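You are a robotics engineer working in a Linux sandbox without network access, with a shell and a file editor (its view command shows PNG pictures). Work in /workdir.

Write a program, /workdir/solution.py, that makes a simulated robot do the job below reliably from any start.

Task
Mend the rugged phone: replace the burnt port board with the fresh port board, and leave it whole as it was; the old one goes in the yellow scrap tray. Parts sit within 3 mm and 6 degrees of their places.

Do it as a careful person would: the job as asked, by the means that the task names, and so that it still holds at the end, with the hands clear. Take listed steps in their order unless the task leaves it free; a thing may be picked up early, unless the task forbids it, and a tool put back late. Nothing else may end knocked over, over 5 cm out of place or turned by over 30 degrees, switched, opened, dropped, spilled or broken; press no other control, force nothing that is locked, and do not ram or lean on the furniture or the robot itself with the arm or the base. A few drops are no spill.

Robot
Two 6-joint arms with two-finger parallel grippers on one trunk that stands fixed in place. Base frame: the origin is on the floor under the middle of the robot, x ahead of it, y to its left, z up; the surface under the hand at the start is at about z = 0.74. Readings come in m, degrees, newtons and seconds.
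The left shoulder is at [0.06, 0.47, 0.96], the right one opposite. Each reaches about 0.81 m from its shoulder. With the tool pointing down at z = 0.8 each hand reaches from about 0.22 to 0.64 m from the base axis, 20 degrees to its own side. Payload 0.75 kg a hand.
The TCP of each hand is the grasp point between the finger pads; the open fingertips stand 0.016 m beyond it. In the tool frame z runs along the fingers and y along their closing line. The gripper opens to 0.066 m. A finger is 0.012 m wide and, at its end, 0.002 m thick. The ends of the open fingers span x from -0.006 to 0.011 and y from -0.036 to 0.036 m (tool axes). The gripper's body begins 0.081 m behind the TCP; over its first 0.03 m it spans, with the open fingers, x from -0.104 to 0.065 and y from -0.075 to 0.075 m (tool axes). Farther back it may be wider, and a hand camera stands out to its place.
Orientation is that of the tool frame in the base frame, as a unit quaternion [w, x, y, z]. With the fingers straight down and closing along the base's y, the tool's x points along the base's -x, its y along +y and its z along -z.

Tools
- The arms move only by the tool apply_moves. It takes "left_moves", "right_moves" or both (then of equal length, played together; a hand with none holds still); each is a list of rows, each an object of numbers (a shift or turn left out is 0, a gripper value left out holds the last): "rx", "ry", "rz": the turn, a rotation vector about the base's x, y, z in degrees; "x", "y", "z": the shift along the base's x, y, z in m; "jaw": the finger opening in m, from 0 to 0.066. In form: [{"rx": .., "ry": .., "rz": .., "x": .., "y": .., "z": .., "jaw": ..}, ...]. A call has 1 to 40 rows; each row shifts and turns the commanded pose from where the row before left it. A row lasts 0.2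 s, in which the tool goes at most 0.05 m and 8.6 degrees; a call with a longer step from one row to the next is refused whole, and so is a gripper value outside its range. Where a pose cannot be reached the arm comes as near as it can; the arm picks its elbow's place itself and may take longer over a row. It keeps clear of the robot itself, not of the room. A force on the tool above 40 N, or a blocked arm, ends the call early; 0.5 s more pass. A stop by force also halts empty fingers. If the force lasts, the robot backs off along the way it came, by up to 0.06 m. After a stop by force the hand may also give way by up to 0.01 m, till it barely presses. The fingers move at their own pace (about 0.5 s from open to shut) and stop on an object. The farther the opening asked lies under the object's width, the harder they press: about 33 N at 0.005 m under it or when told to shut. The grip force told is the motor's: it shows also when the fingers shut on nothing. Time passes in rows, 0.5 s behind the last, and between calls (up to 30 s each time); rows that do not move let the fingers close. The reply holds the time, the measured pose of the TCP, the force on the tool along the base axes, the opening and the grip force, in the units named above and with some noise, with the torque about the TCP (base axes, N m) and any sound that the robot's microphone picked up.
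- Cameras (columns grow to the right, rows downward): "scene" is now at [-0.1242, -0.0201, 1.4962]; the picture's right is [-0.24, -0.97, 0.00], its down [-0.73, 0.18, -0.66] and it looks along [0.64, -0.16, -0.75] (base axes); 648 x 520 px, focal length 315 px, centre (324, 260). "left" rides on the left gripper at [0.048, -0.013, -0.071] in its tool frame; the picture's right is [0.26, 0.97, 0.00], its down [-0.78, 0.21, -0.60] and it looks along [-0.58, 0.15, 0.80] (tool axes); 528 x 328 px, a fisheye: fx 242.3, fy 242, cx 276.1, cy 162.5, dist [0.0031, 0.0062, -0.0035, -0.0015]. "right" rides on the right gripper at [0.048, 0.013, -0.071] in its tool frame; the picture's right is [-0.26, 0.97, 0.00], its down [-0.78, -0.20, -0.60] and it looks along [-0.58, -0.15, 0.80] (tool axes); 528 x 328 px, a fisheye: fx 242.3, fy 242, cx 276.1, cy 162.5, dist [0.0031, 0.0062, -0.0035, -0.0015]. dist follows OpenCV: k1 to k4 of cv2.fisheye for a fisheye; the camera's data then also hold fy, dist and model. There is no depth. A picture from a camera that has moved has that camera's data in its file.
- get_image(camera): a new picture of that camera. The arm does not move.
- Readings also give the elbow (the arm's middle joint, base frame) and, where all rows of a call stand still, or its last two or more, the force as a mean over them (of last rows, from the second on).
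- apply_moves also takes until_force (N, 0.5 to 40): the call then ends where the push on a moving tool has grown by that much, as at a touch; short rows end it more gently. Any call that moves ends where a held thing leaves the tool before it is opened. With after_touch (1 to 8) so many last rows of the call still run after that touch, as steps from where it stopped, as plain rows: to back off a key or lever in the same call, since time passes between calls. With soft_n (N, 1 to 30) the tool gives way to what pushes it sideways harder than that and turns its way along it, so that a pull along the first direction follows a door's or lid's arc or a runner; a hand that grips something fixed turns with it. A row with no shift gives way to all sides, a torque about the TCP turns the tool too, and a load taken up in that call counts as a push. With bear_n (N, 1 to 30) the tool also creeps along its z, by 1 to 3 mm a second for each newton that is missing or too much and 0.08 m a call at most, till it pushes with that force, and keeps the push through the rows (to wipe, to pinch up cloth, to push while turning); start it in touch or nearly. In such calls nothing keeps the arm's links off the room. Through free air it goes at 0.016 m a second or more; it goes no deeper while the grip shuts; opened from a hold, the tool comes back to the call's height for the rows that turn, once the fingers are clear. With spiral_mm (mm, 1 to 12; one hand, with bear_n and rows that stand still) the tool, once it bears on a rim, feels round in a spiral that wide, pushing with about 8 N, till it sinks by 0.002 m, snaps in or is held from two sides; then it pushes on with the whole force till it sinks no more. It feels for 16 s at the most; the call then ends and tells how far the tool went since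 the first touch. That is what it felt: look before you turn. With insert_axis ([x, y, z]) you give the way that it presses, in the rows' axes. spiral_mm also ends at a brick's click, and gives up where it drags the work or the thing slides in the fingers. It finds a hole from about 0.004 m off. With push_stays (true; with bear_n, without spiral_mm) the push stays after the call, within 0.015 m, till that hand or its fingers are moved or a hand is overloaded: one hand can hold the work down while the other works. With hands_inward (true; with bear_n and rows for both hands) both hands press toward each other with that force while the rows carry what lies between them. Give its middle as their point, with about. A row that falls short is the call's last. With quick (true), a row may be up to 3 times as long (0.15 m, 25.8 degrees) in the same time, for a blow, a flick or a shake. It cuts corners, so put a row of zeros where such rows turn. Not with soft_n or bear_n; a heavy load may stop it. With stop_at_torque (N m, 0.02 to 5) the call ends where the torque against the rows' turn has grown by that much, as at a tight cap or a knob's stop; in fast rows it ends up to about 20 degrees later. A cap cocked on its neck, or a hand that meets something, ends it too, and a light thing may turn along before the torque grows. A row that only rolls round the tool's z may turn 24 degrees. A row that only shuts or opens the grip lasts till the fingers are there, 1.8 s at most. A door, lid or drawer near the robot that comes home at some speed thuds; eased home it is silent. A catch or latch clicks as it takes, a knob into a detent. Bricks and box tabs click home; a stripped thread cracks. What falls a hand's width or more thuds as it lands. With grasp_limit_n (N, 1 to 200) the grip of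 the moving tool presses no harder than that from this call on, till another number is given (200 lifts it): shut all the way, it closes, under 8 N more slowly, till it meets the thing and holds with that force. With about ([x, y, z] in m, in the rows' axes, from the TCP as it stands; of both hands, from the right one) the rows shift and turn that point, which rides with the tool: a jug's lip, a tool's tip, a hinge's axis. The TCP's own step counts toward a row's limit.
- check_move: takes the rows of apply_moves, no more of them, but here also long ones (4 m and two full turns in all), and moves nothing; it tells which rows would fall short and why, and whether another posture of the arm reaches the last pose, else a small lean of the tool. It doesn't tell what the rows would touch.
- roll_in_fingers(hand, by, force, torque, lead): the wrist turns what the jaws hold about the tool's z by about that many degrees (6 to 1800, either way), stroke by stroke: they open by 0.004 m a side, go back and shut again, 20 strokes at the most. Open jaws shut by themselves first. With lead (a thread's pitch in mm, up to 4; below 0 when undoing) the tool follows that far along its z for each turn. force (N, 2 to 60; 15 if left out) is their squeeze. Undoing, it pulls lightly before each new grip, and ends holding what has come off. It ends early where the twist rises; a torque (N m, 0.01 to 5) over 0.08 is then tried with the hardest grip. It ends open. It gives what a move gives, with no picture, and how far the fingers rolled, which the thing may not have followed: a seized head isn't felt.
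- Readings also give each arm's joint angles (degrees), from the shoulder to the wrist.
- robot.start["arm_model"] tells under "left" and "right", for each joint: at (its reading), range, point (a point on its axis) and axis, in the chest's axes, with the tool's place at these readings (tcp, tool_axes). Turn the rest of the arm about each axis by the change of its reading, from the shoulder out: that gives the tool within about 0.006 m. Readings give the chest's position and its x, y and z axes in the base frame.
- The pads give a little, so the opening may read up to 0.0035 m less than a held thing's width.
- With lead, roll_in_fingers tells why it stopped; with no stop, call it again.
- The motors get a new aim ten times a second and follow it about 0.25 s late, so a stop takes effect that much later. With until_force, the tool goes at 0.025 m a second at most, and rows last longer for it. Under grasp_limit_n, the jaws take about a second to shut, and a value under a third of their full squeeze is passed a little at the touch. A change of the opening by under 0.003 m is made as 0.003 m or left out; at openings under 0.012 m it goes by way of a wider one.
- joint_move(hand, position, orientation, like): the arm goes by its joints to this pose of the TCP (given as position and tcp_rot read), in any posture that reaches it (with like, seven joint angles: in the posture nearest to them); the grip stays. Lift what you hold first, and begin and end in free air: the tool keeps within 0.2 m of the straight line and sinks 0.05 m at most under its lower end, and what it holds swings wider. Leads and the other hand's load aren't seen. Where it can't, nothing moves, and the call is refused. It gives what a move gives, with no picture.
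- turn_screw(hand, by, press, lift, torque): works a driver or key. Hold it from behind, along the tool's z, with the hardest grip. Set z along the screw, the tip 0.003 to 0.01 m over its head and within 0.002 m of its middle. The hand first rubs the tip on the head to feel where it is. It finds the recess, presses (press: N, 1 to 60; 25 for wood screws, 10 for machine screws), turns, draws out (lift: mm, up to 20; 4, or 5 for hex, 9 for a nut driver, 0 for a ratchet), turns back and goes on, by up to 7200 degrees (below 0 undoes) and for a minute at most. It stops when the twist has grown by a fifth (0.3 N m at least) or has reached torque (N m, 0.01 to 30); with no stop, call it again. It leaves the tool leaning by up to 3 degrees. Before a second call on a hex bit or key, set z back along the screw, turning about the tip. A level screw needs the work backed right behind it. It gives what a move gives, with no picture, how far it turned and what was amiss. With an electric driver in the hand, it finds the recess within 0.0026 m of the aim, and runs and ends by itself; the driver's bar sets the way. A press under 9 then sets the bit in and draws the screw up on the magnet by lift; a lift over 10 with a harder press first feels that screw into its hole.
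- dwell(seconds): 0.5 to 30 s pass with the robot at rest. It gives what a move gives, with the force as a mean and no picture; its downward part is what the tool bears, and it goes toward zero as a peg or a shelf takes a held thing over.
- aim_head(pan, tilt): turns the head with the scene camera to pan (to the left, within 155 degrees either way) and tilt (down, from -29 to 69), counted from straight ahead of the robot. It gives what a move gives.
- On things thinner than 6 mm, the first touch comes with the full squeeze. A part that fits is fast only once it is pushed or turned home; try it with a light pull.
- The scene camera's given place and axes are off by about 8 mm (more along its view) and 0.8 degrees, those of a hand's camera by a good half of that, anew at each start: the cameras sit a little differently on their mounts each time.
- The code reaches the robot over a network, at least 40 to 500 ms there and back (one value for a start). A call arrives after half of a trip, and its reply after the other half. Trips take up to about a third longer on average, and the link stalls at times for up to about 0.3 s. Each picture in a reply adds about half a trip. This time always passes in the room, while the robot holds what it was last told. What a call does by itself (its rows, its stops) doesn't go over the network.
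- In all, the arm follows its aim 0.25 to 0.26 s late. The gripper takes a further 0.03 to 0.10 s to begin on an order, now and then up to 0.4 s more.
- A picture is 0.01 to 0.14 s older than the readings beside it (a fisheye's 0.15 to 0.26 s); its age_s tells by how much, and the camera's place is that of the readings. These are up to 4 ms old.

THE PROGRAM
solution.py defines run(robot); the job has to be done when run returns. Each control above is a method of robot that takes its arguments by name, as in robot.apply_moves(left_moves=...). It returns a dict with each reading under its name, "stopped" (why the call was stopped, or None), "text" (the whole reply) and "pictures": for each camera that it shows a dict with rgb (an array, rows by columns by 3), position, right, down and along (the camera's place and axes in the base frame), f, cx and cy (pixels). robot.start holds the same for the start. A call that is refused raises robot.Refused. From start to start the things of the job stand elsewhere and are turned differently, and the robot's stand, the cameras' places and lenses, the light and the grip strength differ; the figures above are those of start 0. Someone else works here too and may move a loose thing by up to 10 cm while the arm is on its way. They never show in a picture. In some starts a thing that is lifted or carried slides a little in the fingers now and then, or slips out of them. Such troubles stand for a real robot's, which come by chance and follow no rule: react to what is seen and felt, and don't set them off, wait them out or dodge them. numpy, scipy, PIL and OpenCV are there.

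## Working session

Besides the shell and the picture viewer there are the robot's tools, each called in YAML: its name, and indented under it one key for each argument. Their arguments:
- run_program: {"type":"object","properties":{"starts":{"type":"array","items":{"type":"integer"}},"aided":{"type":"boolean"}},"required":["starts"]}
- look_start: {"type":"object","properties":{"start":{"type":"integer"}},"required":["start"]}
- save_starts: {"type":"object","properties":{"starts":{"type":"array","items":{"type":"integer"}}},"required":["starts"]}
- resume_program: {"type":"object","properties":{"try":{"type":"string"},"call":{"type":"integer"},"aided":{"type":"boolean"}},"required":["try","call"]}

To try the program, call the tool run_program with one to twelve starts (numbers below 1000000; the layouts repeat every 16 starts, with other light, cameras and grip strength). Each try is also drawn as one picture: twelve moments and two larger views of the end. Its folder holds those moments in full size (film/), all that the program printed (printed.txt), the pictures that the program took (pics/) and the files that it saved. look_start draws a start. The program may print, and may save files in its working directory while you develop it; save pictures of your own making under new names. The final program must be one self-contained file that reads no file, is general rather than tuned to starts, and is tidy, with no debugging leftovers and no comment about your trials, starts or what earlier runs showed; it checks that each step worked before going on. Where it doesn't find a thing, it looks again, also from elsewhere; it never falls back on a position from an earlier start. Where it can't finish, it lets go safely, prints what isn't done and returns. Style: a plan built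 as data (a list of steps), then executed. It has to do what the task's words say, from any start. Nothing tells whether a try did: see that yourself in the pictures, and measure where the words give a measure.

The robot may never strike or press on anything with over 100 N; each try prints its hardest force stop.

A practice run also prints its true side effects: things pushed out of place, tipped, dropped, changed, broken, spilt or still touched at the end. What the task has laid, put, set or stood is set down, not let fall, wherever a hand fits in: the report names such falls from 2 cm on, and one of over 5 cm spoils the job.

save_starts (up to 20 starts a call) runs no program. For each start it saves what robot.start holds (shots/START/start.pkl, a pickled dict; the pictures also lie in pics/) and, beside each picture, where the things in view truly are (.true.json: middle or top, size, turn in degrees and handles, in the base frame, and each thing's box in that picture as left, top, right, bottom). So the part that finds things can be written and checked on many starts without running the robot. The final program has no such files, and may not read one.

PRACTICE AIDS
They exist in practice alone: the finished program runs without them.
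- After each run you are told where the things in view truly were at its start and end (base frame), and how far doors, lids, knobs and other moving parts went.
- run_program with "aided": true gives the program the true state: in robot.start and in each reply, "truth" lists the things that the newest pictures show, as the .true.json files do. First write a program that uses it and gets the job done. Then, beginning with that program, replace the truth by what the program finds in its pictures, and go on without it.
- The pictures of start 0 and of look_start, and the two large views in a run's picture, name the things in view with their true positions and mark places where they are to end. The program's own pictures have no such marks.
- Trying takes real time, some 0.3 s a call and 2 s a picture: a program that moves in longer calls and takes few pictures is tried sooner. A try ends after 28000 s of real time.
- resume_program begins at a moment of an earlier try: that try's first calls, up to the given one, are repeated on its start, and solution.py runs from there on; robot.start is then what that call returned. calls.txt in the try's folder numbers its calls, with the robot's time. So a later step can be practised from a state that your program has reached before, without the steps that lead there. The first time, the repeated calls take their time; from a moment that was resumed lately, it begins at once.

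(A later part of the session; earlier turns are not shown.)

```bash
cd /workdir && cat src/d_arm.py src/e_bench.py
```

```text
# ---------------------------------------------------------------- the arm

JOINTS = [0, 1, 3, 4, 5, 6]
PLAY = np.array([0.3, 0.8, 0.3, 0.18, 0.1, 0.25]) * DEG
SAG = np.array([0.0, 2.3, 1.3, 0.0, 0.0, 0.0]) * DEG
SHOULDER_MOST = 66.0 * DEG
ELBOW_LEAST = 28.0 * DEG
STILL = {"x": 0.0}
ROW_KEYS = ("x", "y", "z", "rx", "ry", "rz")
CREEP_TIME = np.array([15.0, 40.0, 12.0, 30.0, 30.0, 40.0])
SMALL_TURN = np.array([0.1, 0.08, 0.15, 0.1, 0.05, 0.15]) * DEG


class Chain:
    """The arm's kinematics."""

    def __init__(self, start):
        model, chest = start["arm_model"]["right"], np.array(start["chest position"])
        self.zero = np.radians(model["at"])[JOINTS]
        self.range = np.radians(model["range"])[JOINTS]
        self.range[1, 1], self.range[2, 0] = SHOULDER_MOST, ELBOW_LEAST
        self.points = np.array(model["point"])[JOINTS] + chest
        axes = np.array(model["axis"])[JOINTS]
        self.axes = axes / np.linalg.norm(axes, axis=1, keepdims=True)
        self.tool = pose(model["tcp"] + chest, Rotation.from_matrix(np.transpose(model["tool_axes"])).as_matrix())

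    def forward(self, joints):
        """The tool's pose and its Jacobian."""
        turns = Rotation.from_rotvec(self.axes * (joints - self.zero)[:, None]).as_matrix()
        link, axes, points = np.eye(4), [], []
        for axis, point, rotation in zip(self.axes, self.points, turns):
            axes.append(link[:3, :3] @ axis)
            points.append(apply(link, point))
            link = link @ pose(point - rotation @ point, rotation)
        tool = link @ self.tool
        return tool, np.vstack([np.cross(axes, tool[:3, 3] - np.array(points)).T, np.transpose(axes)])

    def solve(self, target, joints):
        """The joint angles next to the given ones that put the tool at the target; None if there are none."""
        for _ in range(40):
            tool, jacobian = self.forward(joints)
            step = np.linalg.solve(jacobian.T @ jacobian + 1e-7 * np.eye(6), jacobian.T @ gap(target, tool))
            joints = joints + step * min(1, 0.3 / (abs(step).max() + 1e-12))
            if abs(step).max() < 1e-6:
                return joints
        return None

    def allows(self, joints, margin=0):
        low, high = self.range.T
        return joints is not None and ((joints > low + margin) & (joints < high - margin)).all()

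    def posture(self, target):
        """The joint angles, with the elbow up, that put the tool at the target; None if there are none."""
        away = target[:3, 3] - self.points[0]
        bearing = np.degrees(np.arctan2(away[1], away[0]))
        return self.solve(target, np.radians([bearing, 40, 65, 0, 75, wrap(bearing - yaw_of(target) + 180)]))


class Arm:
    """The right arm. A joint follows only once its aim leads it by its play, and it sags under gravity."""

    def __init__(self, robot):
        self.robot, self.chain, self.heard = robot, Chain(robot.start), []
        self.play, self.lead, self.offset, self.free_offset = PLAY * 0.9, np.zeros(6), np.zeros(6), np.zeros(6)
        self.time = robot.start["time"]
        self.note(robot.start)
        self.aim = self.joints.copy()

    def note(self, reply):
        w, *xyz = reply["right_tcp_rot"]
        read = pose(reply["right_position"], Rotation.from_quat([*xyz, w]).as_matrix())
        joints = np.radians(reply["right_joint angles"])[JOINTS]
        tool, jacobian = self.chain.forward(joints)
        weights = 1 / spread(0.1, 0.045)
        matrix = np.vstack([jacobian * weights[:, None], np.eye(6) / (0.03 * DEG)])
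        self.joints = joints + np.linalg.lstsq(matrix, np.r_[gap(read, tool) * weights, np.zeros(6)], rcond=None)[0]
        self.read, self.jacobian = self.chain.forward(self.joints)
        self.width, self.twist = reply["right_grip_width"], reply["right_ft_torque"][2]
        for line in reply["text"].splitlines():
            self.heard += line.replace(",", " ").split()[1:] if line.startswith("heard:") else []
        self.lead *= np.exp((self.time - reply["time"]) / CREEP_TIME)
        self.time = reply["time"]

    def aim_for(self, joints, lead=0):
        """The aim that leads these joint angles by so much, with the sag made up for."""
        return joints - SAG * abs(self.chain.forward(joints)[1][2]) + self.offset + lead

    def anchor(self):
        """Set the aim outright, since rows only ever add to it."""
        self.offset, self.lead = self.free_offset, np.zeros(6)
        self.aim = self.aim_for(self.joints)
        target = self.chain.forward(self.aim)[0]
        orientation = np.roll(Rotation.from_matrix(target[:3, :3]).as_quat(), 1)
        like = np.insert(np.degrees(self.aim), 2, 0.0)
        self.note(self.robot.joint_move(hand="right", position=target[:3, 3].tolist(),
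                                        orientation=orientation.tolist(), like=like.tolist()))

    def send(self, aims, free=True):
        """Lead the aim through some joint angles. In free air, learn how far off they end."""
        rows, lead, last = [], self.lead, self.chain.forward(self.aim)[0]
        for aim in aims:
            target = self.chain.forward(aim)[0]
            step = gap(target, last)
            count = int(max(np.linalg.norm(step[:3]) / 0.049, np.linalg.norm(step[3:]) / (8.5 * DEG))) + 1
            rows += [dict(zip(ROW_KEYS, (step / count / spread(1 / MM, 1)).tolist()))] * count
            lead, last, self.aim = np.clip(lead + aim - self.aim, -self.play, self.play), target, aim
        for first in range(0, len(rows), 39):
            self.play_rows(rows[first:first + 39] + [STILL])
        self.lead = lead
        if free:
            self.offset = self.offset + 0.3 * (self.aim - self.aim_for(self.joints, self.lead))

    def play_rows(self, rows, **options):
        reply = self.robot.apply_moves(right_moves=rows, **options)
        self.note(reply)
        if reply["stopped"]:
            raise Trouble(f"the arm was {reply['stopped']}")

    def path(self, start, targets, stride):
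        """Joint angles along straight lines through some poses."""
        path = [self.joints]
        for target in targets:
            step = gap(target, start)
            count = int(max(np.linalg.norm(step[:3]) / stride, np.linalg.norm(step[3:]) / (7.5 * DEG))) + 1
            for k in range(1, count + 1):
                path.append(self.chain.solve(shifted(start, step * k / count), path[-1]))
                if path[-1] is None:
                    break
            if not self.chain.allows(path[-1]):
                raise Trouble("a pose is out of reach")
            start = target

    def glide(self, *targets, stride=0.04, free=True):
        """Go straight through some poses, to within a few millimetres."""
        path = self.path(self.read, targets, stride)
        leads = np.clip(np.diff(path, axis=0) * 6, -self.play, self.play)
        aims = [self.aim_for(joints, lead) for joints, lead in zip(path[1:], leads)]
        self.send([self.aim_for(path[0], 0.7 * leads[0])] + aims + [aims[-1], self.aim_for(path[-1])], free)
        self.free_offset = self.offset

    def push(self, step, rows=1):
        """Shift the aim, and with six numbers turn it, without regard to the play."""
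        start, aims = self.chain.forward(self.aim)[0], [self.aim]
        for k in range(1, rows + 1):
            aims.append(self.chain.solve(shifted(start, np.asarray(step) * k / rows), aims[-1]))
            if aims[-1] is None:
                raise Trouble("a pose is out of reach")
        self.send(aims[1:], free=False)

    def hop(self, target):
        """A short move in which only the joints that must turn are led past their play."""
        step = np.linalg.solve(self.jacobian, gap(target, self.read))
        goal, sides = self.joints + step, np.clip(step / SMALL_TURN, -1, 1)
        self.send([self.aim_for(goal, sides * self.play)] * 2 + [self.aim_for(goal)])
        self.play = np.clip(self.play + 0.2 * sides * (goal - self.joints), 0.6 * PLAY, 1.4 * PLAY)
        if np.linalg.norm(self.jacobian[:3] @ (self.offset - self.free_offset)) > 7 * MM:
            raise Trouble("something holds the hand back")

    def trim(self, error, point, urge):
        """Work off a small level error of a point by shifting the aim only, since every turn of the aim jolts the tool.

        Sideways the base joint creeps. Outward the wrist follows, as the shoulder's aim moves within its play.
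        """
        rates = self.jacobian[:3] + np.cross(self.jacobian[3:].T, point - self.read[:3, 3]).T
        sideways, outward = np.linalg.solve(rates[:2, [0, 4]], error[:2])
        slack = abs(np.sign(outward) * self.play[4] - self.lead[4])
        step = np.zeros(6)
        step[0] = (self.aim_for(self.joints) - self.aim)[0] + urge * np.clip(6 * sideways, -self.play[0], self.play[0])
        step[4] = 0.7 * outward + 0.5 * np.clip(outward / (0.1 * DEG), -1, 1) * slack
        step[1] = -step[4]
        self.push(self.jacobian[:3] @ step)

    def settle(self, target, frame, within, tries):
        """Bring a frame that rides on the tool to where it is with the tool at the target, within six bounds."""
        trims = 0
        for _ in range(tries):
            error = gap(target @ frame, self.read @ frame)
            off = abs(error) > within
            if not off.any():
                return
            if off[2:].any() or np.linalg.norm(error[:2]) > 1.8 * MM or trims == 7:
                self.hop(target)
                trims = 0
            else:
                self.trim(error, (self.read @ frame)[:3, 3], 0.9 + 0.08 * trims)
                trims += 1

    def jaws(self, width):
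        self.play_rows([{"jaw": float(width)}, STILL])

    def grip(self):
        """Shut gently, so that the arm gives way to a part that is off centre, and then squeeze."""
        for limit in (8, 200):
            self.play_rows([{"jaw": 0.0}, STILL], grasp_limit_n=limit)

    def press(self, force):
        """Push along the fingers with some force, and draw back."""
        self.play_rows([STILL] * 12, bear_n=force)
        self.play_rows([{"z": 0.008}] * 4 + [STILL])
        self.anchor()


# ---------------------------------------------------------------- the bench

MAP_CELL = 2 * MM
MAP_REACH = 0.36
ARM_REACH = 0.58
MOST_TURNED = {"speaker": 45, "upturned speaker": 45, "fresh board": 180}
QUARTER_TURNS = [flat_pose(0, 0, 0, yaw) for yaw in (0, 90, -90, 180)]


def agrees(match, share=0.5):
    return match.count >= 12 and match.share >= share


def showing(views, body, match):
    """The share of a body's edges that agree, counting those too that other things would hide or wash out."""
    bare = sum(len(shape_marks(view, body, [body]).points) for view in views)
    return match.share * match.count / max(match.count, bare, 12)


class Bench:
    """The things whose places are known, and a map of the distance to everything else."""

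    def __init__(self):
        self.shapes = {name: Shape(name) for name in SHAPES}
        self.things, self.last_seen, self.middle = {}, {}, None
        self.clearance = np.ones(grid(MAP_REACH, MAP_REACH, MAP_CELL).shape[:2], np.float32)

    def bodies(self, but=None):
        return [body for body in self.things.values() if body is not but]

    def put(self, name, at):
        self.things[name] = Body(self.shapes[name], at, name)

    def lose(self, name):
        self.last_seen[name] = self.things.pop(name).pose

    def last_pose(self, name):
        """Where a thing was last seen or, if it never was, the middle of the bench before the phone."""
        return self.last_seen.get(name, flat_pose(*self.middle - (0.1, 0), BENCH_Z))

    def seat(self, name):
        return self.things["phone"].pose @ PARTS[name].seat

    def put_phone(self, at):
        """Take the holder to stand at some pose, with the whole phone in it. Returns what shows of them."""
        self.middle = at[:2, 3]
        self.put("holder", at)
        self.put("phone", raised(at, 10 * MM))
        for name in ("cover", "battery", "speaker", "burnt board"):
            self.put(name, self.seat(name))
        return [self.things[name] for name in ("holder", "phone", "cover")]

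    def match_phone(self, view):
        """The pose at which a picture shows the closed phone in its holder; or None."""
        told, best = view.pose, (0.6, None)
        looked_at = told[:3, 3] + told[:3, 2] * (BENCH_Z - told[2, 3]) / told[2, 2]
        for at in seek(view, self.shapes["holder"], pose(looked_at)):
            group = self.put_phone(at)
            matches = fit([view], group, {view: spread(10, 1.5), **dict.fromkeys(group, FIXED)}, (4, 3, 2)).values()
            at, view.pose = told @ inverse(view.pose) @ at, told
            if all(agrees(match, best[0]) for match in matches):
                best = min(match.share for match in matches), at
        return best[1]

    def ground(self, body):
        """Points on what lies under a body. The cover is hollow, and rests on its rim alone."""
        x, y, width, length = body.shape.blocks[0, :4]
        shares = grid(12, 12, 1).reshape(-1, 3) / 12
        shares = shares[abs(shares).max(1) >= (body.name == "cover")]
        places = apply(body.pose, shares * (width / 2 - MM, length / 2 - MM, 0) + (x, y, 0))
        below = [other for other in self.bodies(body) if body.name in PARTS or other.name == "holder"]
        return np.c_[places[:, :2], heights(below, places)]

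    def levelled(self, body):
        """The pose in which a body would lie level on most of what is under it."""
        return flat_pose(*body.pose[:2, 3], np.percentile(self.ground(body)[:, 2], 65), yaw_of(body.pose))

    def rested(self, body):
        """The pose in which a body would lie on the highest points under it, with its middle as low as can be."""
        points = self.ground(body)
        places = np.c_[points[:, :2] - body.pose[:2, 3], np.ones(len(points))]
        along_x, along_y, height = linprog(places.mean(0), -places, -points[:, 2], bounds=(None, None)).x
        level = flat_pose(*body.pose[:2, 3], height, yaw_of(body.pose))
        return shifted(level, np.r_[0, 0, 0, np.arctan([along_y, -along_x, 0])])

    def lodgings(self, body, eye):
        """The poses on the line of sight to a body in which it could lie, level or aslant."""
        seen, poses = body.pose, []
        for height in BENCH_Z + np.arange(0, 40, 5) * MM:
            body.pose = shifted(seen, (eye - seen[:3, 3]) * (height - seen[2, 3]) / (eye[2] - seen[2, 3]))
            for at in (self.levelled(body), self.rested(body)):
                new = all((abs(gap(at, other)) > spread(2, 4))[2:5].any() for other in poses)
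                poses += [at] if new and abs(at[2, 3] - height) < 3.5 * MM else []
        return poses

    def refit(self, views, body):
        """Fit a body that may have shifted in its plane. Returns the match."""
        bodies = self.bodies(body) + [body]
        scan(views, bodies, body, lattice(x=(8, 1), y=(8, 1), rz=(8, 2)))
        return fit(views, bodies, {body: 3 * FLAT})[body]

    def refit_askew(self, views, body):
        """Fit a part that may lie level or askew, which takes pictures from two sides. Returns how well it shows."""
        bodies, start, body.pose = self.bodies(body) + [body], body.pose, self.levelled(body)
        level, flat, rested = showing(views, body, self.refit(views, body)), body.pose, self.rested(body)
        loosely = lambda: (showing(views, body, fit(views, bodies, {body: ASKEW})[body]), body.pose)
        fits = [loosely()]
        for body.pose in [] if fits[0][0] > 0.85 else [flat, rested, start]:
            scan(views, bodies, body, lattice((4, 1), (4, 1), (6, 1.5), (16, 8), (16, 8)))
            fits.append(loosely())
        share, body.pose = max(fits, key=lambda entry: entry[0])
        if share < level or (abs(gap(body.pose, flat)) < spread(0.9, 4))[2:5].all():
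            share, body.pose = level, flat
        return share

    def forms(self, name):
        return [self.shapes[form] for form in FORMS.get(name, [name])]

    def tell_form(self, views, body):
        """Find on which side a part lies, and which way round: by its edges that agree, less those that don't."""
        start, fits = body.pose, []
        for body.shape in self.forms(body.name):
            for quarter in QUARTER_TURNS:
                body.pose = start @ quarter
                share, count = self.refit(views, body)
                fits.append(((2 * share - 1) * count - abs(yaw_of(quarter)) / 20, body.shape, body.pose))
        _, body.shape, body.pose = max(fits, key=lambda entry: entry[0])

    def sightings(self, view, body):
        """Where a picture seems to show a body, round the pose that it had: each time a merit and the body there."""
        for body.pose in seek(view, body.shape, self.levelled(body), MOST_TURNED.get(body.shape.name, 90)):
            for body.pose in self.lodgings(body, view.pose[:3, 3]):
                if self.room(self.clearance, body.pose[:3, 3]) > 0:
                    match = self.refit([view], body)
                    if body.name in PARTS and tilt_of(body.pose) > 2:
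                        match = fit([view], self.bodies() + [body], {body: ASKEW})[body]
                    share = showing([view], body, match)
                    if share > (0.4 if body.shape.name in PARTS else 0.65):
                        yield share * match.count ** 0.5, Body(body.shape, body.pose, body.name)

    def locate(self, view, name, last):
        """Seek a thing in a picture, round the pose that it last had. Returns whether it seems to show."""
        found = [entry for shape in self.forms(name) for entry in self.sightings(view, Body(shape, last, name))]
        if found:
            self.things[name] = max(found, key=lambda entry: entry[0])[1]
        return bool(found)

    def map_clutter(self, view):
        """Note, for each place, the distance to the next that shows neither the bench top nor a known thing."""
        places = grid(MAP_REACH, MAP_REACH, MAP_CELL) + (*self.middle, BENCH_Z)
        pixels = view.project(places)
        seen = view.sees(pixels)
        view.hide([corners for body in self.bodies() for corners in body.solids()])
        known = cv2.dilate((seen & ~view.sees(pixels)).astype(np.uint8), np.ones((7, 7), np.uint8)) > 0
        tones = np.log(cv2.GaussianBlur(sample(view.colour, pixels), (0, 0), 1.2) + 1e-3)
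        hues = tones - tones.mean(-1, keepdims=True)
        near = seen & ~known & (np.linalg.norm(places[..., :2] - self.middle, axis=-1) < 0.15)
        bare = seen & (np.linalg.norm(hues - np.median(hues[near], axis=0), axis=-1) < 0.09)
        clutter = cv2.morphologyEx((~bare & ~known).astype(np.uint8), cv2.MORPH_OPEN, np.ones((3, 3), np.uint8))
        self.clearance = cv2.distanceTransform(1 - clutter, cv2.DIST_L2, 5) * MAP_CELL

    def cells(self, points):
        return (points[..., :2] - self.middle + MAP_REACH) / MAP_CELL

    def room(self, distances, points):
        return sample(distances, self.cells(points), cv2.INTER_NEAREST)

    def free_spots(self, name, shoulder):
        """Poses, best first, at which a part can lie on the bench within the hand's reach, room and sight."""
        taken = np.zeros(self.clearance.shape, np.uint8)
        for corners in (c for body in self.bodies(self.things[name]) for c in body.solids()):
            cv2.fillConvexPoly(taken, cv2.convexHull(self.cells(corners).round().astype(np.int32)), 1)
        nearest = np.minimum(cv2.distanceTransform(1 - taken, cv2.DIST_L2, 5) * MAP_CELL, self.clearance)
        on_part, half = GRASPS[name].pose, self.shapes[name].size
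        fingers = grid(6 * MM, GRASPS[name].opening / 2 + 6 * MM, 3 * MM).reshape(-1, 3)
        sight = grid(0, 9 * MM, 3 * MM).reshape(-1, 3) + (28 * MM, 0, 0)
        footprint = np.vstack([grid(1, 1, 1 / 6).reshape(-1, 3) * half, apply(on_part, np.vstack([fingers, sight]))])
        places, spots = grid(0.27, 0.27, 5 * MM).reshape(-1, 1, 3) + (*self.middle, BENCH_Z), []
        for yaw in range(-120, 61, 15):
            rotation = turn("z", yaw).T
            room = self.room(nearest, places + footprint @ rotation).min(1)
            tips = places[:, 0] + on_part[:3, 3] @ rotation
            overhead = self.room(self.clearance, tips) * (np.linalg.norm((tips - shoulder)[:, :2], axis=1) < ARM_REACH)
            way = np.linalg.norm(places[:, 0] - self.seat(name)[:3, 3], axis=1)
            merit = 16 * np.minimum(room, 14 * MM) + 3 * np.minimum(overhead, 65 * MM) - way - 0.1 * MM * abs(yaw)
            spots += [(merit[k], (*places[k, 0], yaw)) for k in np.nonzero((room > 5 * MM) & (overhead > 40 * MM))[0]]
        return (flat_pose(*spot) for _, spot in sorted(spots, reverse=True))
```

```bash
cd /workdir && cat src/f_hand.py
```

```text
# ---------------------------------------------------------------- the hand and its camera

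CARRY_Z = BENCH_Z + 45 * MM
WIDE_OPEN = 0.066
BELOW_TIPS = np.array([(0, -35, 12), (0, 35, 12)]) * MM
HOUSING = (grid(85, 85, 17).reshape(-1, 3) + (-24, 0, -96)) * MM
IN_FINGERS = spread((1, 0.4, 4), (0.6, 2, 0.6))
SLIDES = [lattice(x=(2, 1), z=(8, 1)), lattice(x=(8, 1), z=(8, 1), ry=(12, 3))]


class Hand:
    """The right hand in the work frame: the arm's readings, with the correction that the last picture gave."""

    def __init__(self, robot, bench):
        self.robot, self.bench, self.arm = robot, bench, Arm(robot)
        self.mount, self.correction, self.fixes = MOUNT, np.zeros(6), []
        self.held, self.grip, self.matches = None, None, {}

    @property
    def pose(self):
        return shifted(self.arm.read @ TIPS, self.correction)

    def reading(self, target):
        return shifted(target, -self.correction) @ inverse(TIPS)

    def reaches(self, target):
        return self.arm.chain.allows(self.arm.chain.posture(self.reading(target)), 1.5 * DEG)

    def crowding(self, at, body):
        """How deep the fingers and their housing, at some pose by a body, would go into other things and clutter."""
        points = apply(at, np.vstack(Fingers(body.shape.grasp.opening).solids + [HOUSING]))
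        clutter = BENCH_Z + 50 * MM * (self.bench.room(self.bench.clearance, points) == 0)
        return np.maximum(np.maximum(heights(self.bench.bodies(body), points), clutter) - points[:, 2], 0).sum()

    def grasp_on(self, body):
        """The hand's pose on a part: the usual one, or one pitched to bring it in reach; or None."""
        quarters = QUARTER_TURNS if body.shape.name == "upturned speaker" else QUARTER_TURNS[:1]
        for pitch in (0, 10, -10, 20, -20, 30, -30):
            pitched = raised(body.shape.grasp.pose @ pose(rotation=turn("y", pitch)), abs(pitch) * DEG * 4 * MM)
            poses = [quarter @ pitched for quarter in quarters]
            poses = [at for at in poses if all(self.reaches(body.pose @ raised(at, z)) for z in (0, 45 * MM))]
            if poses:
                return min(poses, key=lambda at: self.crowding(body.pose @ at, body))
        return None

    def holding(self, at):
        """The hand's pose that puts the held part at some pose."""
        return at @ inverse(self.grip)

    def glide(self, target, **options):
        self.arm.glide(self.reading(target), **options)

    def settle(self, target, within, tries, frame=np.eye(4)):
        self.arm.settle(self.reading(target), TIPS @ frame, within, tries)

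    def aloft(self, target):
        """A pose raised, if need be, till the fingers and what they hold pass over everything on the bench."""
        points = apply(self.grip, np.vstack(self.held.shape.solids)) if self.held else BELOW_TIPS
        tops = [corners[:, 2].max() + 6 * MM for body in self.bench.bodies(self.held) for corners in body.solids()]
        return raised(target, max(max(tops + [CARRY_Z]) - apply(target, points)[:, 2].min(), 0))

    def rise(self):
        if self.aloft(self.pose)[2, 3] > self.pose[2, 3] + 3 * MM:
            self.glide(self.aloft(self.pose), stride=0.015)

    def travel(self, target):
        """Go up, and across to a pose or to the carrying height over it. The wrist turns the way its stops allow."""
        self.rise()
        chain, end = self.arm.chain, self.reading(self.aloft(target))
        joints = chain.posture(end)
        if not chain.allows(joints):
            raise Trouble("a pose is out of reach")
        halfway = pose((self.arm.read + end)[:3, 3] / 2, chain.forward((self.arm.joints + joints) / 2)[0][:3, :3])
        self.arm.glide(halfway, end, stride=0.025 if self.held else 0.04)

    def picture(self):
        view = View(self.robot.get_image(camera="right")["pictures"]["right"])
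        view.pose = self.pose @ self.mount
        view.hide(Body(Fingers(self.arm.width), self.pose).solids())
        return view

    def calibrate(self, picture):
        """Find how the camera sits on the hand from a picture of the open fingers. Returns whether they showed."""
        view, fingers = View(picture), Body(Fingers(self.arm.width), inverse(MOUNT))
        view.pose = np.eye(4)
        scan([view], [], fingers, lattice((12, 1), (8, 1), (12, 1.5)))
        view.pose, fingers.pose = inverse(fingers.pose), np.eye(4)
        match = fit([view], [], {view: spread(3, 0.5), fingers: FIXED}, (5, 3, 2))[fingers]
        self.mount = view.pose
        return agrees(match, 0.6)

    def orient(self, group):
        """Fix the hand against some bodies while it may still be far off. Returns whether they showed."""
        view = self.picture()
        snap(view, group, group, lattice(rx=(12, 0.7), ry=(12, 0.7), rz=(9, 3)))
        matches = fit([view], group, {view: spread(15, 4), **dict.fromkeys(group, FIXED)}, (8, 6, 4, 3, 2))
        return all(agrees(match, 0.6) for match in matches.values()) and self.fix(view, 1.5)

    def recall(self):
        """Take up the correction of a fix made close by, or else keep the last. Returns how far off that was made."""
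        ways = np.array([np.linalg.norm(gap(self.arm.read, read) / spread(150, 90)) for read, _ in self.fixes])
        nearest = np.r_[ways[:-1] + 0.1, ways[-1]].argmin()
        nearest = nearest if ways[nearest] < 0.3 else -1
        self.correction = self.fixes[nearest][1]
        return min(ways[nearest], 1.5)

    def look(self, unsure=None):
        """Take a picture, and from it correct the poses of the hand, of what it holds and of the things in sight."""
        self.feel()
        unrest = self.recall()
        view = self.picture()
        clear, self.matches = view.clear, {}
        if self.held:
            self.held.pose = self.pose @ self.grip
            self.matches[self.held] = self.follow(view)
            view.hide(self.held.solids())
        self.fix(view, unrest, unsure)
        if self.held:
            self.held.pose = self.pose @ self.grip
        view.clear = clear
        return view

    def fix(self, view, unrest, unsure=None):
        """Fit the camera to those things, but for an unsure one, that lie where they did. Returns whether any do.

        The unrest tells how far the hand is from where its correction was found.
        """
        bodies = self.bench.bodies(self.held)
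        before = {thing: thing.pose for thing in [view] + bodies}
        doubt, reach = spread(0.3 + 4 * unrest, 0.15 + 1.6 * unrest), (0.5 + 2.5 * unrest, 0.5)
        marks = [body for body in bodies if body is not unsure]
        while marks:
            snap(view, bodies, marks, lattice(rx=reach, ry=reach))
            loose = {body: FIXED if body.name == "holder" else FLAT for body in marks}
            self.matches.update(fit([view], bodies, {view: doubt, **loose}, priors=before))
            stray = [body for body in marks if self.matches[body].count >= 12 and not agrees(self.matches[body], 0.4)]
            if not stray and any(agrees(self.matches[body]) for body in marks):
                self.correction = gap(view.pose @ inverse(self.mount), self.arm.read @ TIPS)
                self.fixes.append((self.arm.read, self.correction))
                return True
            for thing, at in before.items():
                thing.pose = at
            marks = [body for body in marks if stray and body not in stray]
        return False

    def follow(self, view):
        """Note where the held part has slid to, if the picture shows that it has. Returns its match."""
        held, bodies, axes = self.held, self.bench.bodies(), self.grip[:3, :3]
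        kept, match = held.pose, fit([view], bodies, {held: FIXED}, (2,))[held]
        doubt = (IN_FINGERS.reshape(2, 3) @ abs(axes)).ravel()
        for steps in SLIDES:
            held.pose = kept
            scan([view], bodies, held, (steps.reshape(-1, 3) @ axes).reshape(-1, 6))
            slid = fit([view], bodies, {held: doubt}, (3, 2, 2), {held: kept})[held]
            if agrees(slid, max(match.share + 0.08, 0.45)):
                self.grip, match = inverse(self.pose) @ held.pose, slid
        held.pose = self.pose @ self.grip
        return match

    def hold(self, body):
        """Note how a part sits in the shut fingers. Only the cover's outline will show against any ground."""
        view = self.look()
        if not agrees(self.matches[body], 0.6):
            before = body.pose
            body.pose = body.pose if agrees(self.bench.refit([view], body)) else before
        self.held, self.grip = body, inverse(self.pose) @ body.pose
        body.marks = None if body.name == "cover" else face_marks(view, body)

    def feel(self):
        """Check that the fingers still hold their part."""
        if self.held and self.arm.width < self.held.shape.grasp.width - 4 * MM:
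            name, self.held.pose, self.held = self.held.name, self.pose @ self.grip, None
            self.bench.lose(name)
            raise Trouble(f"the {name} slipped out of the fingers")

    def let_go(self, at):
        """Open the fingers, and take the part to come to rest at some pose."""
        body, self.held = self.held, None
        body.pose, body.marks = at, None
        self.arm.jaws(body.shape.grasp.opening)
```

```bash
cd /workdir && cat src/g_job.py
```

```text
# ---------------------------------------------------------------- the job

ATTEMPTS = 5
MOST_TURNS = 5
SWUNG = 47
HOVER = 1.3 * MM
JAMS = [((0, 0, 0), 0.85), ((0, 14, -2), 0.4), ((0, -10, -3), 0.6)]
PRESS_FORCES = (22, 29)
OVERVIEWS = [(-0.17, 0.02, 0.21), (-0.12, -0.03, 0.19), (-0.2, 0, 0.15)]
STANDS = [(0, 0), (0.04, -0.02), (-0.03, -0.02), (0.04, 0.02)]
ROUND_PHONE = [(-0.13, 0.08), (0, 0.12), (0, 0), (-0.13, -0.08), (0, -0.12), (0.12, -0.05), (0.12, 0.08), (-0.2, 0)]


class Job:
    """The steps of the plan. Each checks its own result, raises Trouble if that is wrong, and can be tried again."""

    def __init__(self, robot):
        self.robot, self.bench = robot, Bench()
        self.hand = Hand(robot, self.bench)
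        self.arm = self.hand.arm

    # ---- finding things

    def make_ready(self):
        """Move the left hand out of the way, and learn how the right one's camera sits."""
        aside = max(0.27 - self.robot.start["left_position"][1], 0)
        self.robot.apply_moves(left_moves=[{"y": aside / 8}] * 8)
        self.arm.anchor()
        self.arm.jaws(WIDE_OPEN)

    def calibrate(self):
        for back in (0, 0.04, 0.04):
            self.hand.glide(shifted(self.hand.pose, np.array([-back, back, 0])))
            if self.hand.calibrate(self.robot.get_image(camera="right")["pictures"]["right"]):
                return
        raise Trouble("the fingers don't show in the hand's camera")

    def find_phone(self):
        """Find the phone with the head's camera, and then fix the hand against it with its own."""
        for aim in (None, (-15, 55), (-40, 50), (15, 50)):
            if aim:
                self.robot.aim_head(pan=aim[0], tilt=aim[1])
            self.scene = View(self.robot.get_image(camera="scene")["pictures"]["scene"])
            at = self.bench.match_phone(self.scene)
            if at is not None:
                break
        else:
            raise Trouble("the phone can't be found")
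        group = self.bench.put_phone(flat_pose(*at[:2, 3], BENCH_Z, yaw_of(at)))
        for offset in OVERVIEWS:
            self.hand.travel(hand_pose(np.r_[self.bench.middle, BENCH_Z] + offset))
            if self.hand.orient(group):
                return
        raise Trouble("the phone doesn't show in the hand's camera")

    def survey(self):
        """Find the things round the phone, and the bare places between them."""
        bench, view = self.bench, self.hand.look()
        bench.locate(view, "tray", flat_pose(*bench.middle, BENCH_Z))
        if bench.locate(view, "board rest", bench.last_pose("board rest")):
            bench.last_seen["fresh board"] = bench.things["board rest"].pose
        self.find("tray")
        self.find("fresh board")
        bodies, view = bench.bodies(), self.scene
        fit([view], bodies, {view: spread(15, 1.5), **dict.fromkeys(bodies, FIXED)}, (4, 3, 2))
        bench.map_clutter(view)

    def lookouts(self, name):
        """Places to seek a thing at, with the hand's pose for each: where it was last seen, then the whole bench.

        The camera looks aslant, since from straight above the lamp's sheen hides a glossy thing.
        """
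        middle, last = self.bench.middle, self.bench.last_pose(name)
        places = [(last[:2, 3], yaw) for yaw in (0, 60, -50)] + [(middle + offset, 0) for offset in ROUND_PHONE]
        away = (-0.06, 0, 0.07) if self.hand.held else (-0.09, 0, 0.12)
        lookouts = [(xy, flat_pose(*xy, BENCH_Z, yaw) @ hand_pose(away)) for xy, yaw in places]
        return [(flat_pose(*xy, BENCH_Z, yaw_of(last)), at) for xy, at in lookouts if self.hand.reaches(at)]

    def find(self, name):
        """The body of a thing; if its place isn't known, it is sought from one lookout after another."""
        bench, hand = self.bench, self.hand
        for place, lookout in [] if name in bench.things else self.lookouts(name):
            if not hand.held:
                self.arm.jaws(WIDE_OPEN)
            hand.travel(lookout)
            view = hand.look()
            rest = bench.things.get("board rest")
            if name == "fresh board" and not (rest and agrees(hand.matches[rest])):
                bench.things.pop("board rest", None)
                bench.locate(view, "board rest", place)
            if bench.locate(view, name, place) and (name not in PARTS or self.examine(bench.things[name], True)):
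                break
            bench.things.pop(name, None)
        if name not in bench.things:
            raise Trouble(f"the {name} can't be found")
        return bench.things[name]

    def sight(self, body):
        """Look, and make sure that a thing still lies where it did."""
        view = self.hand.look()
        if not agrees(self.hand.matches[body], 0.6) and not agrees(self.bench.refit([view], body)):
            self.bench.lose(body.name)
            raise Trouble(f"the {body.name} isn't where it was")

    def examine(self, body, tumbled=False):
        """Fit a part, which may be askew or tumbled, to close pictures from two sides. Returns whether it shows."""
        hand, views = self.hand, []
        level = Body(self.bench.shapes[body.name], self.bench.levelled(body))
        on_part = hand.grasp_on(level)
        if on_part is None:
            return False
        over = hand.aloft(level.pose @ on_part)
        stands = [shifted(over, over[:3, :2] @ offset * (1, 1, 0)) for offset in STANDS]
        hand.rise()
        self.arm.jaws(WIDE_OPEN)
        for stand in [stand for stand in stands if hand.reaches(stand)][:2]:
            hand.travel(stand)
            views.append(hand.look(unsure=body))
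        if tumbled and views and body.name in FORMS:
            self.bench.tell_form(views, body)
        return len(views) == 2 and self.bench.refit_askew(views, body) > (0.5 if body.shape.name in PARTS else 0.7)

    # ---- taking and setting down

    def clipped(self):
        """Whether the cover is fast on the phone, going by the last sound of its clips."""
        return (["snap"] + [sound for sound in self.arm.heard if sound in ("pop", "snap")])[-1] == "snap"

    def take(self, name):
        """Have a part in the fingers, right side up."""
        for _ in range(MOST_TURNS + 1):
            if not self.hand.held:
                self.pick_up(self.find(name))
            if self.hand.held.shape.name == name:
                return
            self.turn_over()
        raise Trouble(f"the {name} won't lie right side up")

    def pick_up(self, body):
        """Grip a part and lift it to the carrying height."""
        hand, name, spec = self.hand, body.name, body.shape.grasp
        on_part = hand.grasp_on(body)
        if on_part is None:
            raise Trouble(f"the {name} lies out of reach")
        clear = body.shape.size[2] - on_part[2, 3]
        over = lambda height: body.pose @ raised(on_part, height)
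        hand.travel(over(clear + 25 * MM))
        self.arm.jaws(spec.opening)
        self.sight(body)
        hand.glide(over(clear + 6 * MM), stride=0.02)
        self.sight(body)
        hand.settle(over(clear + 5 * MM), spread((1.2, 1.2, 2), 1.5), 12)
        self.sight(body)
        target = over(0)
        hand.glide(raised(target, 2.5 * MM))
        hand.look()
        hand.settle(raised(target, 2 * MM), spread((1.2, 1.2, 1), 1.5), 6)
        self.arm.jaws(spec.width + 3.7 * MM)
        hand.settle(target, spread((1.5, 1.5, 0.7), 1.5), 3)
        self.arm.grip()
        if abs(self.arm.width - spec.width) > 2 * MM:
            raise Trouble(f"the fingers missed the {name}")
        hand.hold(body)
        gripped = hand.pose
        if name == "cover" and self.clipped():
            self.unclip()
        hand.glide(raised(gripped, 14 * MM), stride=0.005, free=False)
        hand.look()
        hand.rise()

    def unclip(self):
        """Pull the cover off its clips. The phone lies loose, so it is jammed in its holder, in one way or another."""
        for lean, twist in JAMS:
            if self.clipped():
                self.pull(np.array(lean) * MM, twist)
        if self.clipped():
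            self.hand.let_go(self.bench.seat("cover"))
            raise Trouble("the cover didn't come off")

    def pull(self, lean, twist):
        """Lean and twist, and pull bit by bit till the cover pops. If the phone rises with it, put that back."""
        arm, gripped = self.arm, self.arm.read
        arm.push(lean, rows=3)
        start, rise, twisted, pulled = arm.read[2, 3], 0, 0, 0
        while self.clipped() and rise < 1.2 * MM and pulled < 30 * MM:
            more = np.clip((twist + arm.twist) / 0.17, 0, min(1.5, 8 - twisted))
            pull = 0 if more > 1 else 2.5 * MM if rise < 0.4 * MM else 1.5 * MM
            arm.push(np.array([0, 0, pull, 0, 0, more * DEG]), rows=2)
            rise, twisted, pulled = arm.read[2, 3] - start, twisted + more, pulled + pull
        arm.anchor()
        if self.clipped():
            arm.glide(raised(gripped, rise), raised(gripped, -5 * MM), stride=0.002, free=False)
            arm.anchor()

    def lower(self, at):
        """Lower the held part to a pose."""
        hand = self.hand
        hand.glide(hand.holding(raised(at, 7 * MM)), stride=0.015)
        hand.look()
        hand.glide(hand.holding(at), free=False)
        hand.look()

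    def set_down(self, at):
        """Lower the held part to a level pose, let go and draw the hand up."""
        hand, body = self.hand, self.hand.held
        self.lower(at)
        hand.let_go(flat_pose(*body.pose[:2, 3], at[2, 3], yaw_of(body.pose)))
        hand.rise()
        self.sight(body)

    def spots(self, name):
        """The bare places for a part, best first, at which the hand can take it again."""
        spots = self.bench.free_spots(name, self.arm.chain.points[0])
        return (spot for spot in spots if self.hand.reaches(spot @ GRASPS[name].pose))

    def turn_over(self):
        """Swing the hand so far that the held part, let down on a bare place, comes to rest on its next side."""
        hand, body, places = self.hand, self.hand.held, []
        for spot in islice(self.spots(body.name), 40):
            at = hand_pose(spot[:3, 3], yaw_of(spot), SWUNG) @ hand.grip
            at = raised(at, BENCH_Z - apply(at, np.vstack(body.shape.solids))[:, 2].min())
            places += [(at, spot)] if hand.reaches(hand.holding(at)) else []
        if not places:
            raise Trouble(f"there is no room to turn the {body.name} over")
        at, spot = min(places, key=lambda place: hand.crowding(hand.holding(place[0]), body))
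        hand.travel(hand.holding(at))
        hand.look()
        self.lower(at)
        hand.let_go(spot)
        hand.rise()
        self.bench.lose(body.name)

    def lay_aside(self, name):
        """Take a part and lay it on a bare place of the bench."""
        hand = self.hand
        self.take(name)
        spot = next((spot for spot in self.spots(name) if hand.reaches(hand.holding(spot))), None)
        if spot is None:
            raise Trouble(f"there is no room for the {name}")
        hand.travel(hand.holding(spot))
        hand.look()
        self.set_down(spot)

    def scrap(self, name):
        """Take a part and lay it in the middle of the tray."""
        hand = self.hand
        if self.in_tray(name):
            return
        self.take(name)
        tray = self.find("tray")
        middle = lambda: flat_pose(*tray.pose[:2, 3], BENCH_Z + 4 * MM, (yaw_of(tray.pose) + 70) % 180 - 70)
        hand.travel(hand.holding(middle()))
        self.sight(tray)
        self.set_down(middle())
        self.sight(tray)
        if not self.in_tray(name):
            raise Trouble(f"the {name} isn't in the tray")

    def in_tray(self, name):
        place = self.find(name).pose[:3, 3]
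        return not self.hand.held and (abs(apply(inverse(self.find("tray").pose), place)) < (0.045, 0.036, 0.01)).all()

    def put_in(self, name):
        """Take a part, bring it just over the ribs of its seat in the phone and let it sink in."""
        hand, spec = self.hand, PARTS[name]
        askew = tilt_of(self.find(name).pose) > 3
        self.take(name)
        if askew or tilt_of(GRASPS[name].pose @ hand.grip) > 6:
            self.lay_aside(name)
            self.take(name)
        body = hand.held
        over = lambda height: raised(self.bench.seat(name), spec.ribs + height)
        corner = np.linalg.norm(body.shape.size[:2])
        within = np.r_[np.minimum(spec.leeway[:2] / 3, 0.7 * MM), 1.1 * MM, 1.3 * DEG, 1.3 * DEG, 0.4 * MM / corner]
        hand.travel(hand.holding(over(0)))
        hand.look()
        hand.glide(hand.holding(over(HOVER + 1.5 * MM) @ pose((0, 1.5 * MM * (name == "cover"), 0))), stride=0.01)
        for slack in np.linspace(1.25, 1.7, 4):
            hand.look()
            if (abs(gap(over(HOVER), body.pose)) < within * slack).all():
                break
            hand.settle(hand.holding(over(HOVER)), within * slack / 1.25, 14, hand.grip)
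        else:
            raise Trouble(f"the {name} doesn't come to rest over its seat")
        hand.let_go(self.bench.seat(name))
        hand.rise()
        self.check_seated(name)

    def check_seated(self, name):
        body = self.find(name)
        if not self.examine(body):
            self.bench.lose(name)
            raise Trouble(f"the {name} doesn't show in its seat")
        if (abs(as_step(inverse(self.bench.seat(name)) @ body.pose)) > PARTS[name].leeway).any():
            raise Trouble(f"the {name} isn't in its seat")

    def close_up(self):
        """Lay the cover on, and press it by its handle till it snaps home."""
        hand = self.hand
        self.put_in("cover")
        for force in PRESS_FORCES:
            if self.clipped():
                break
            self.arm.jaws(0)
            cover = self.bench.things["cover"]
            for height in (12 * MM, 4 * MM):
                hand.glide(cover.pose @ hand_pose((0, 0, cover.shape.size[2] + height)), stride=0.015)
                hand.look()
            self.arm.press(force)
        if not self.clipped():
            raise Trouble("the cover didn't snap home")

    def withdraw(self):
        self.hand.rise()
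        self.arm.jaws(WIDE_OPEN)
        if self.bench.middle is not None:
            self.hand.travel(hand_pose(np.r_[self.bench.middle, BENCH_Z] + OVERVIEWS[0]))

    # ---- when something goes wrong

    def recover(self):
        """Bring the hand up into free air, opened unless it holds its part."""
        self.arm.anchor()
        if not self.hand.held and self.arm.width < WIDE_OPEN - 8 * MM:
            self.arm.jaws(self.arm.width + 8 * MM)
        self.hand.rise()

    def attempt(self, *actions):
        """Do some actions in turn. Returns what went wrong, or None."""
        try:
            for action in actions:
                action()
        except (Trouble, self.robot.Refused) as trouble:
            try:
                self.hand.feel()
            except Trouble as slip:
                return slip
            return trouble
        return None

    def do(self, step):
        """Carry out a step, trying again after a trouble, now and then with a new grip. Returns whether it is done."""
        for count in range(ATTEMPTS):
            trouble = self.attempt(lambda: step.action(self, *step.things))
            if not trouble:
                return True
            print(f"{step.words}: {trouble}")
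            self.attempt(self.recover)
            if self.hand.held and count % 2:
                self.attempt(lambda: self.lay_aside(self.hand.held.name))
        return False

    def give_up(self):
        """Lay down what the hand holds, on a bare place or else where it is, and clear away."""
        if self.hand.held:
            self.attempt(lambda: self.lay_aside(self.hand.held.name))
        if self.hand.held:
            self.attempt(self.recover, lambda: self.set_down(self.bench.levelled(self.hand.held)))
        self.attempt(self.recover, self.withdraw)


# ---------------------------------------------------------------- the plan

Step = namedtuple("Step", "words action things", defaults=[()])

PLAN = [
    Step("make the arms ready", Job.make_ready),
    Step("calibrate the hand's camera", Job.calibrate),
    Step("find the phone", Job.find_phone),
    Step("find the tray and the fresh board", Job.survey),
    Step("take the cover off", Job.lay_aside, ["cover"]),
    Step("take the battery out", Job.lay_aside, ["battery"]),
    Step("take the speaker out", Job.lay_aside, ["speaker"]),
    Step("put the burnt board in the tray", Job.scrap, ["burnt board"]),
    Step("put the fresh board in", Job.put_in, ["fresh board"]),
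    Step("put the speaker back", Job.put_in, ["speaker"]),
    Step("put the battery back", Job.put_in, ["battery"]),
    Step("press the cover home", Job.close_up),
    Step("draw the hand away", Job.withdraw),
]


def run(robot):
    job = Job(robot)
    for index, step in enumerate(PLAN):
        if not job.do(step):
            job.give_up()
            print("Not done: " + "; ".join(left.words for left in PLAN[index:]) + ".")
            return
    print("The phone is mended, and the burnt board lies in the tray.")
```

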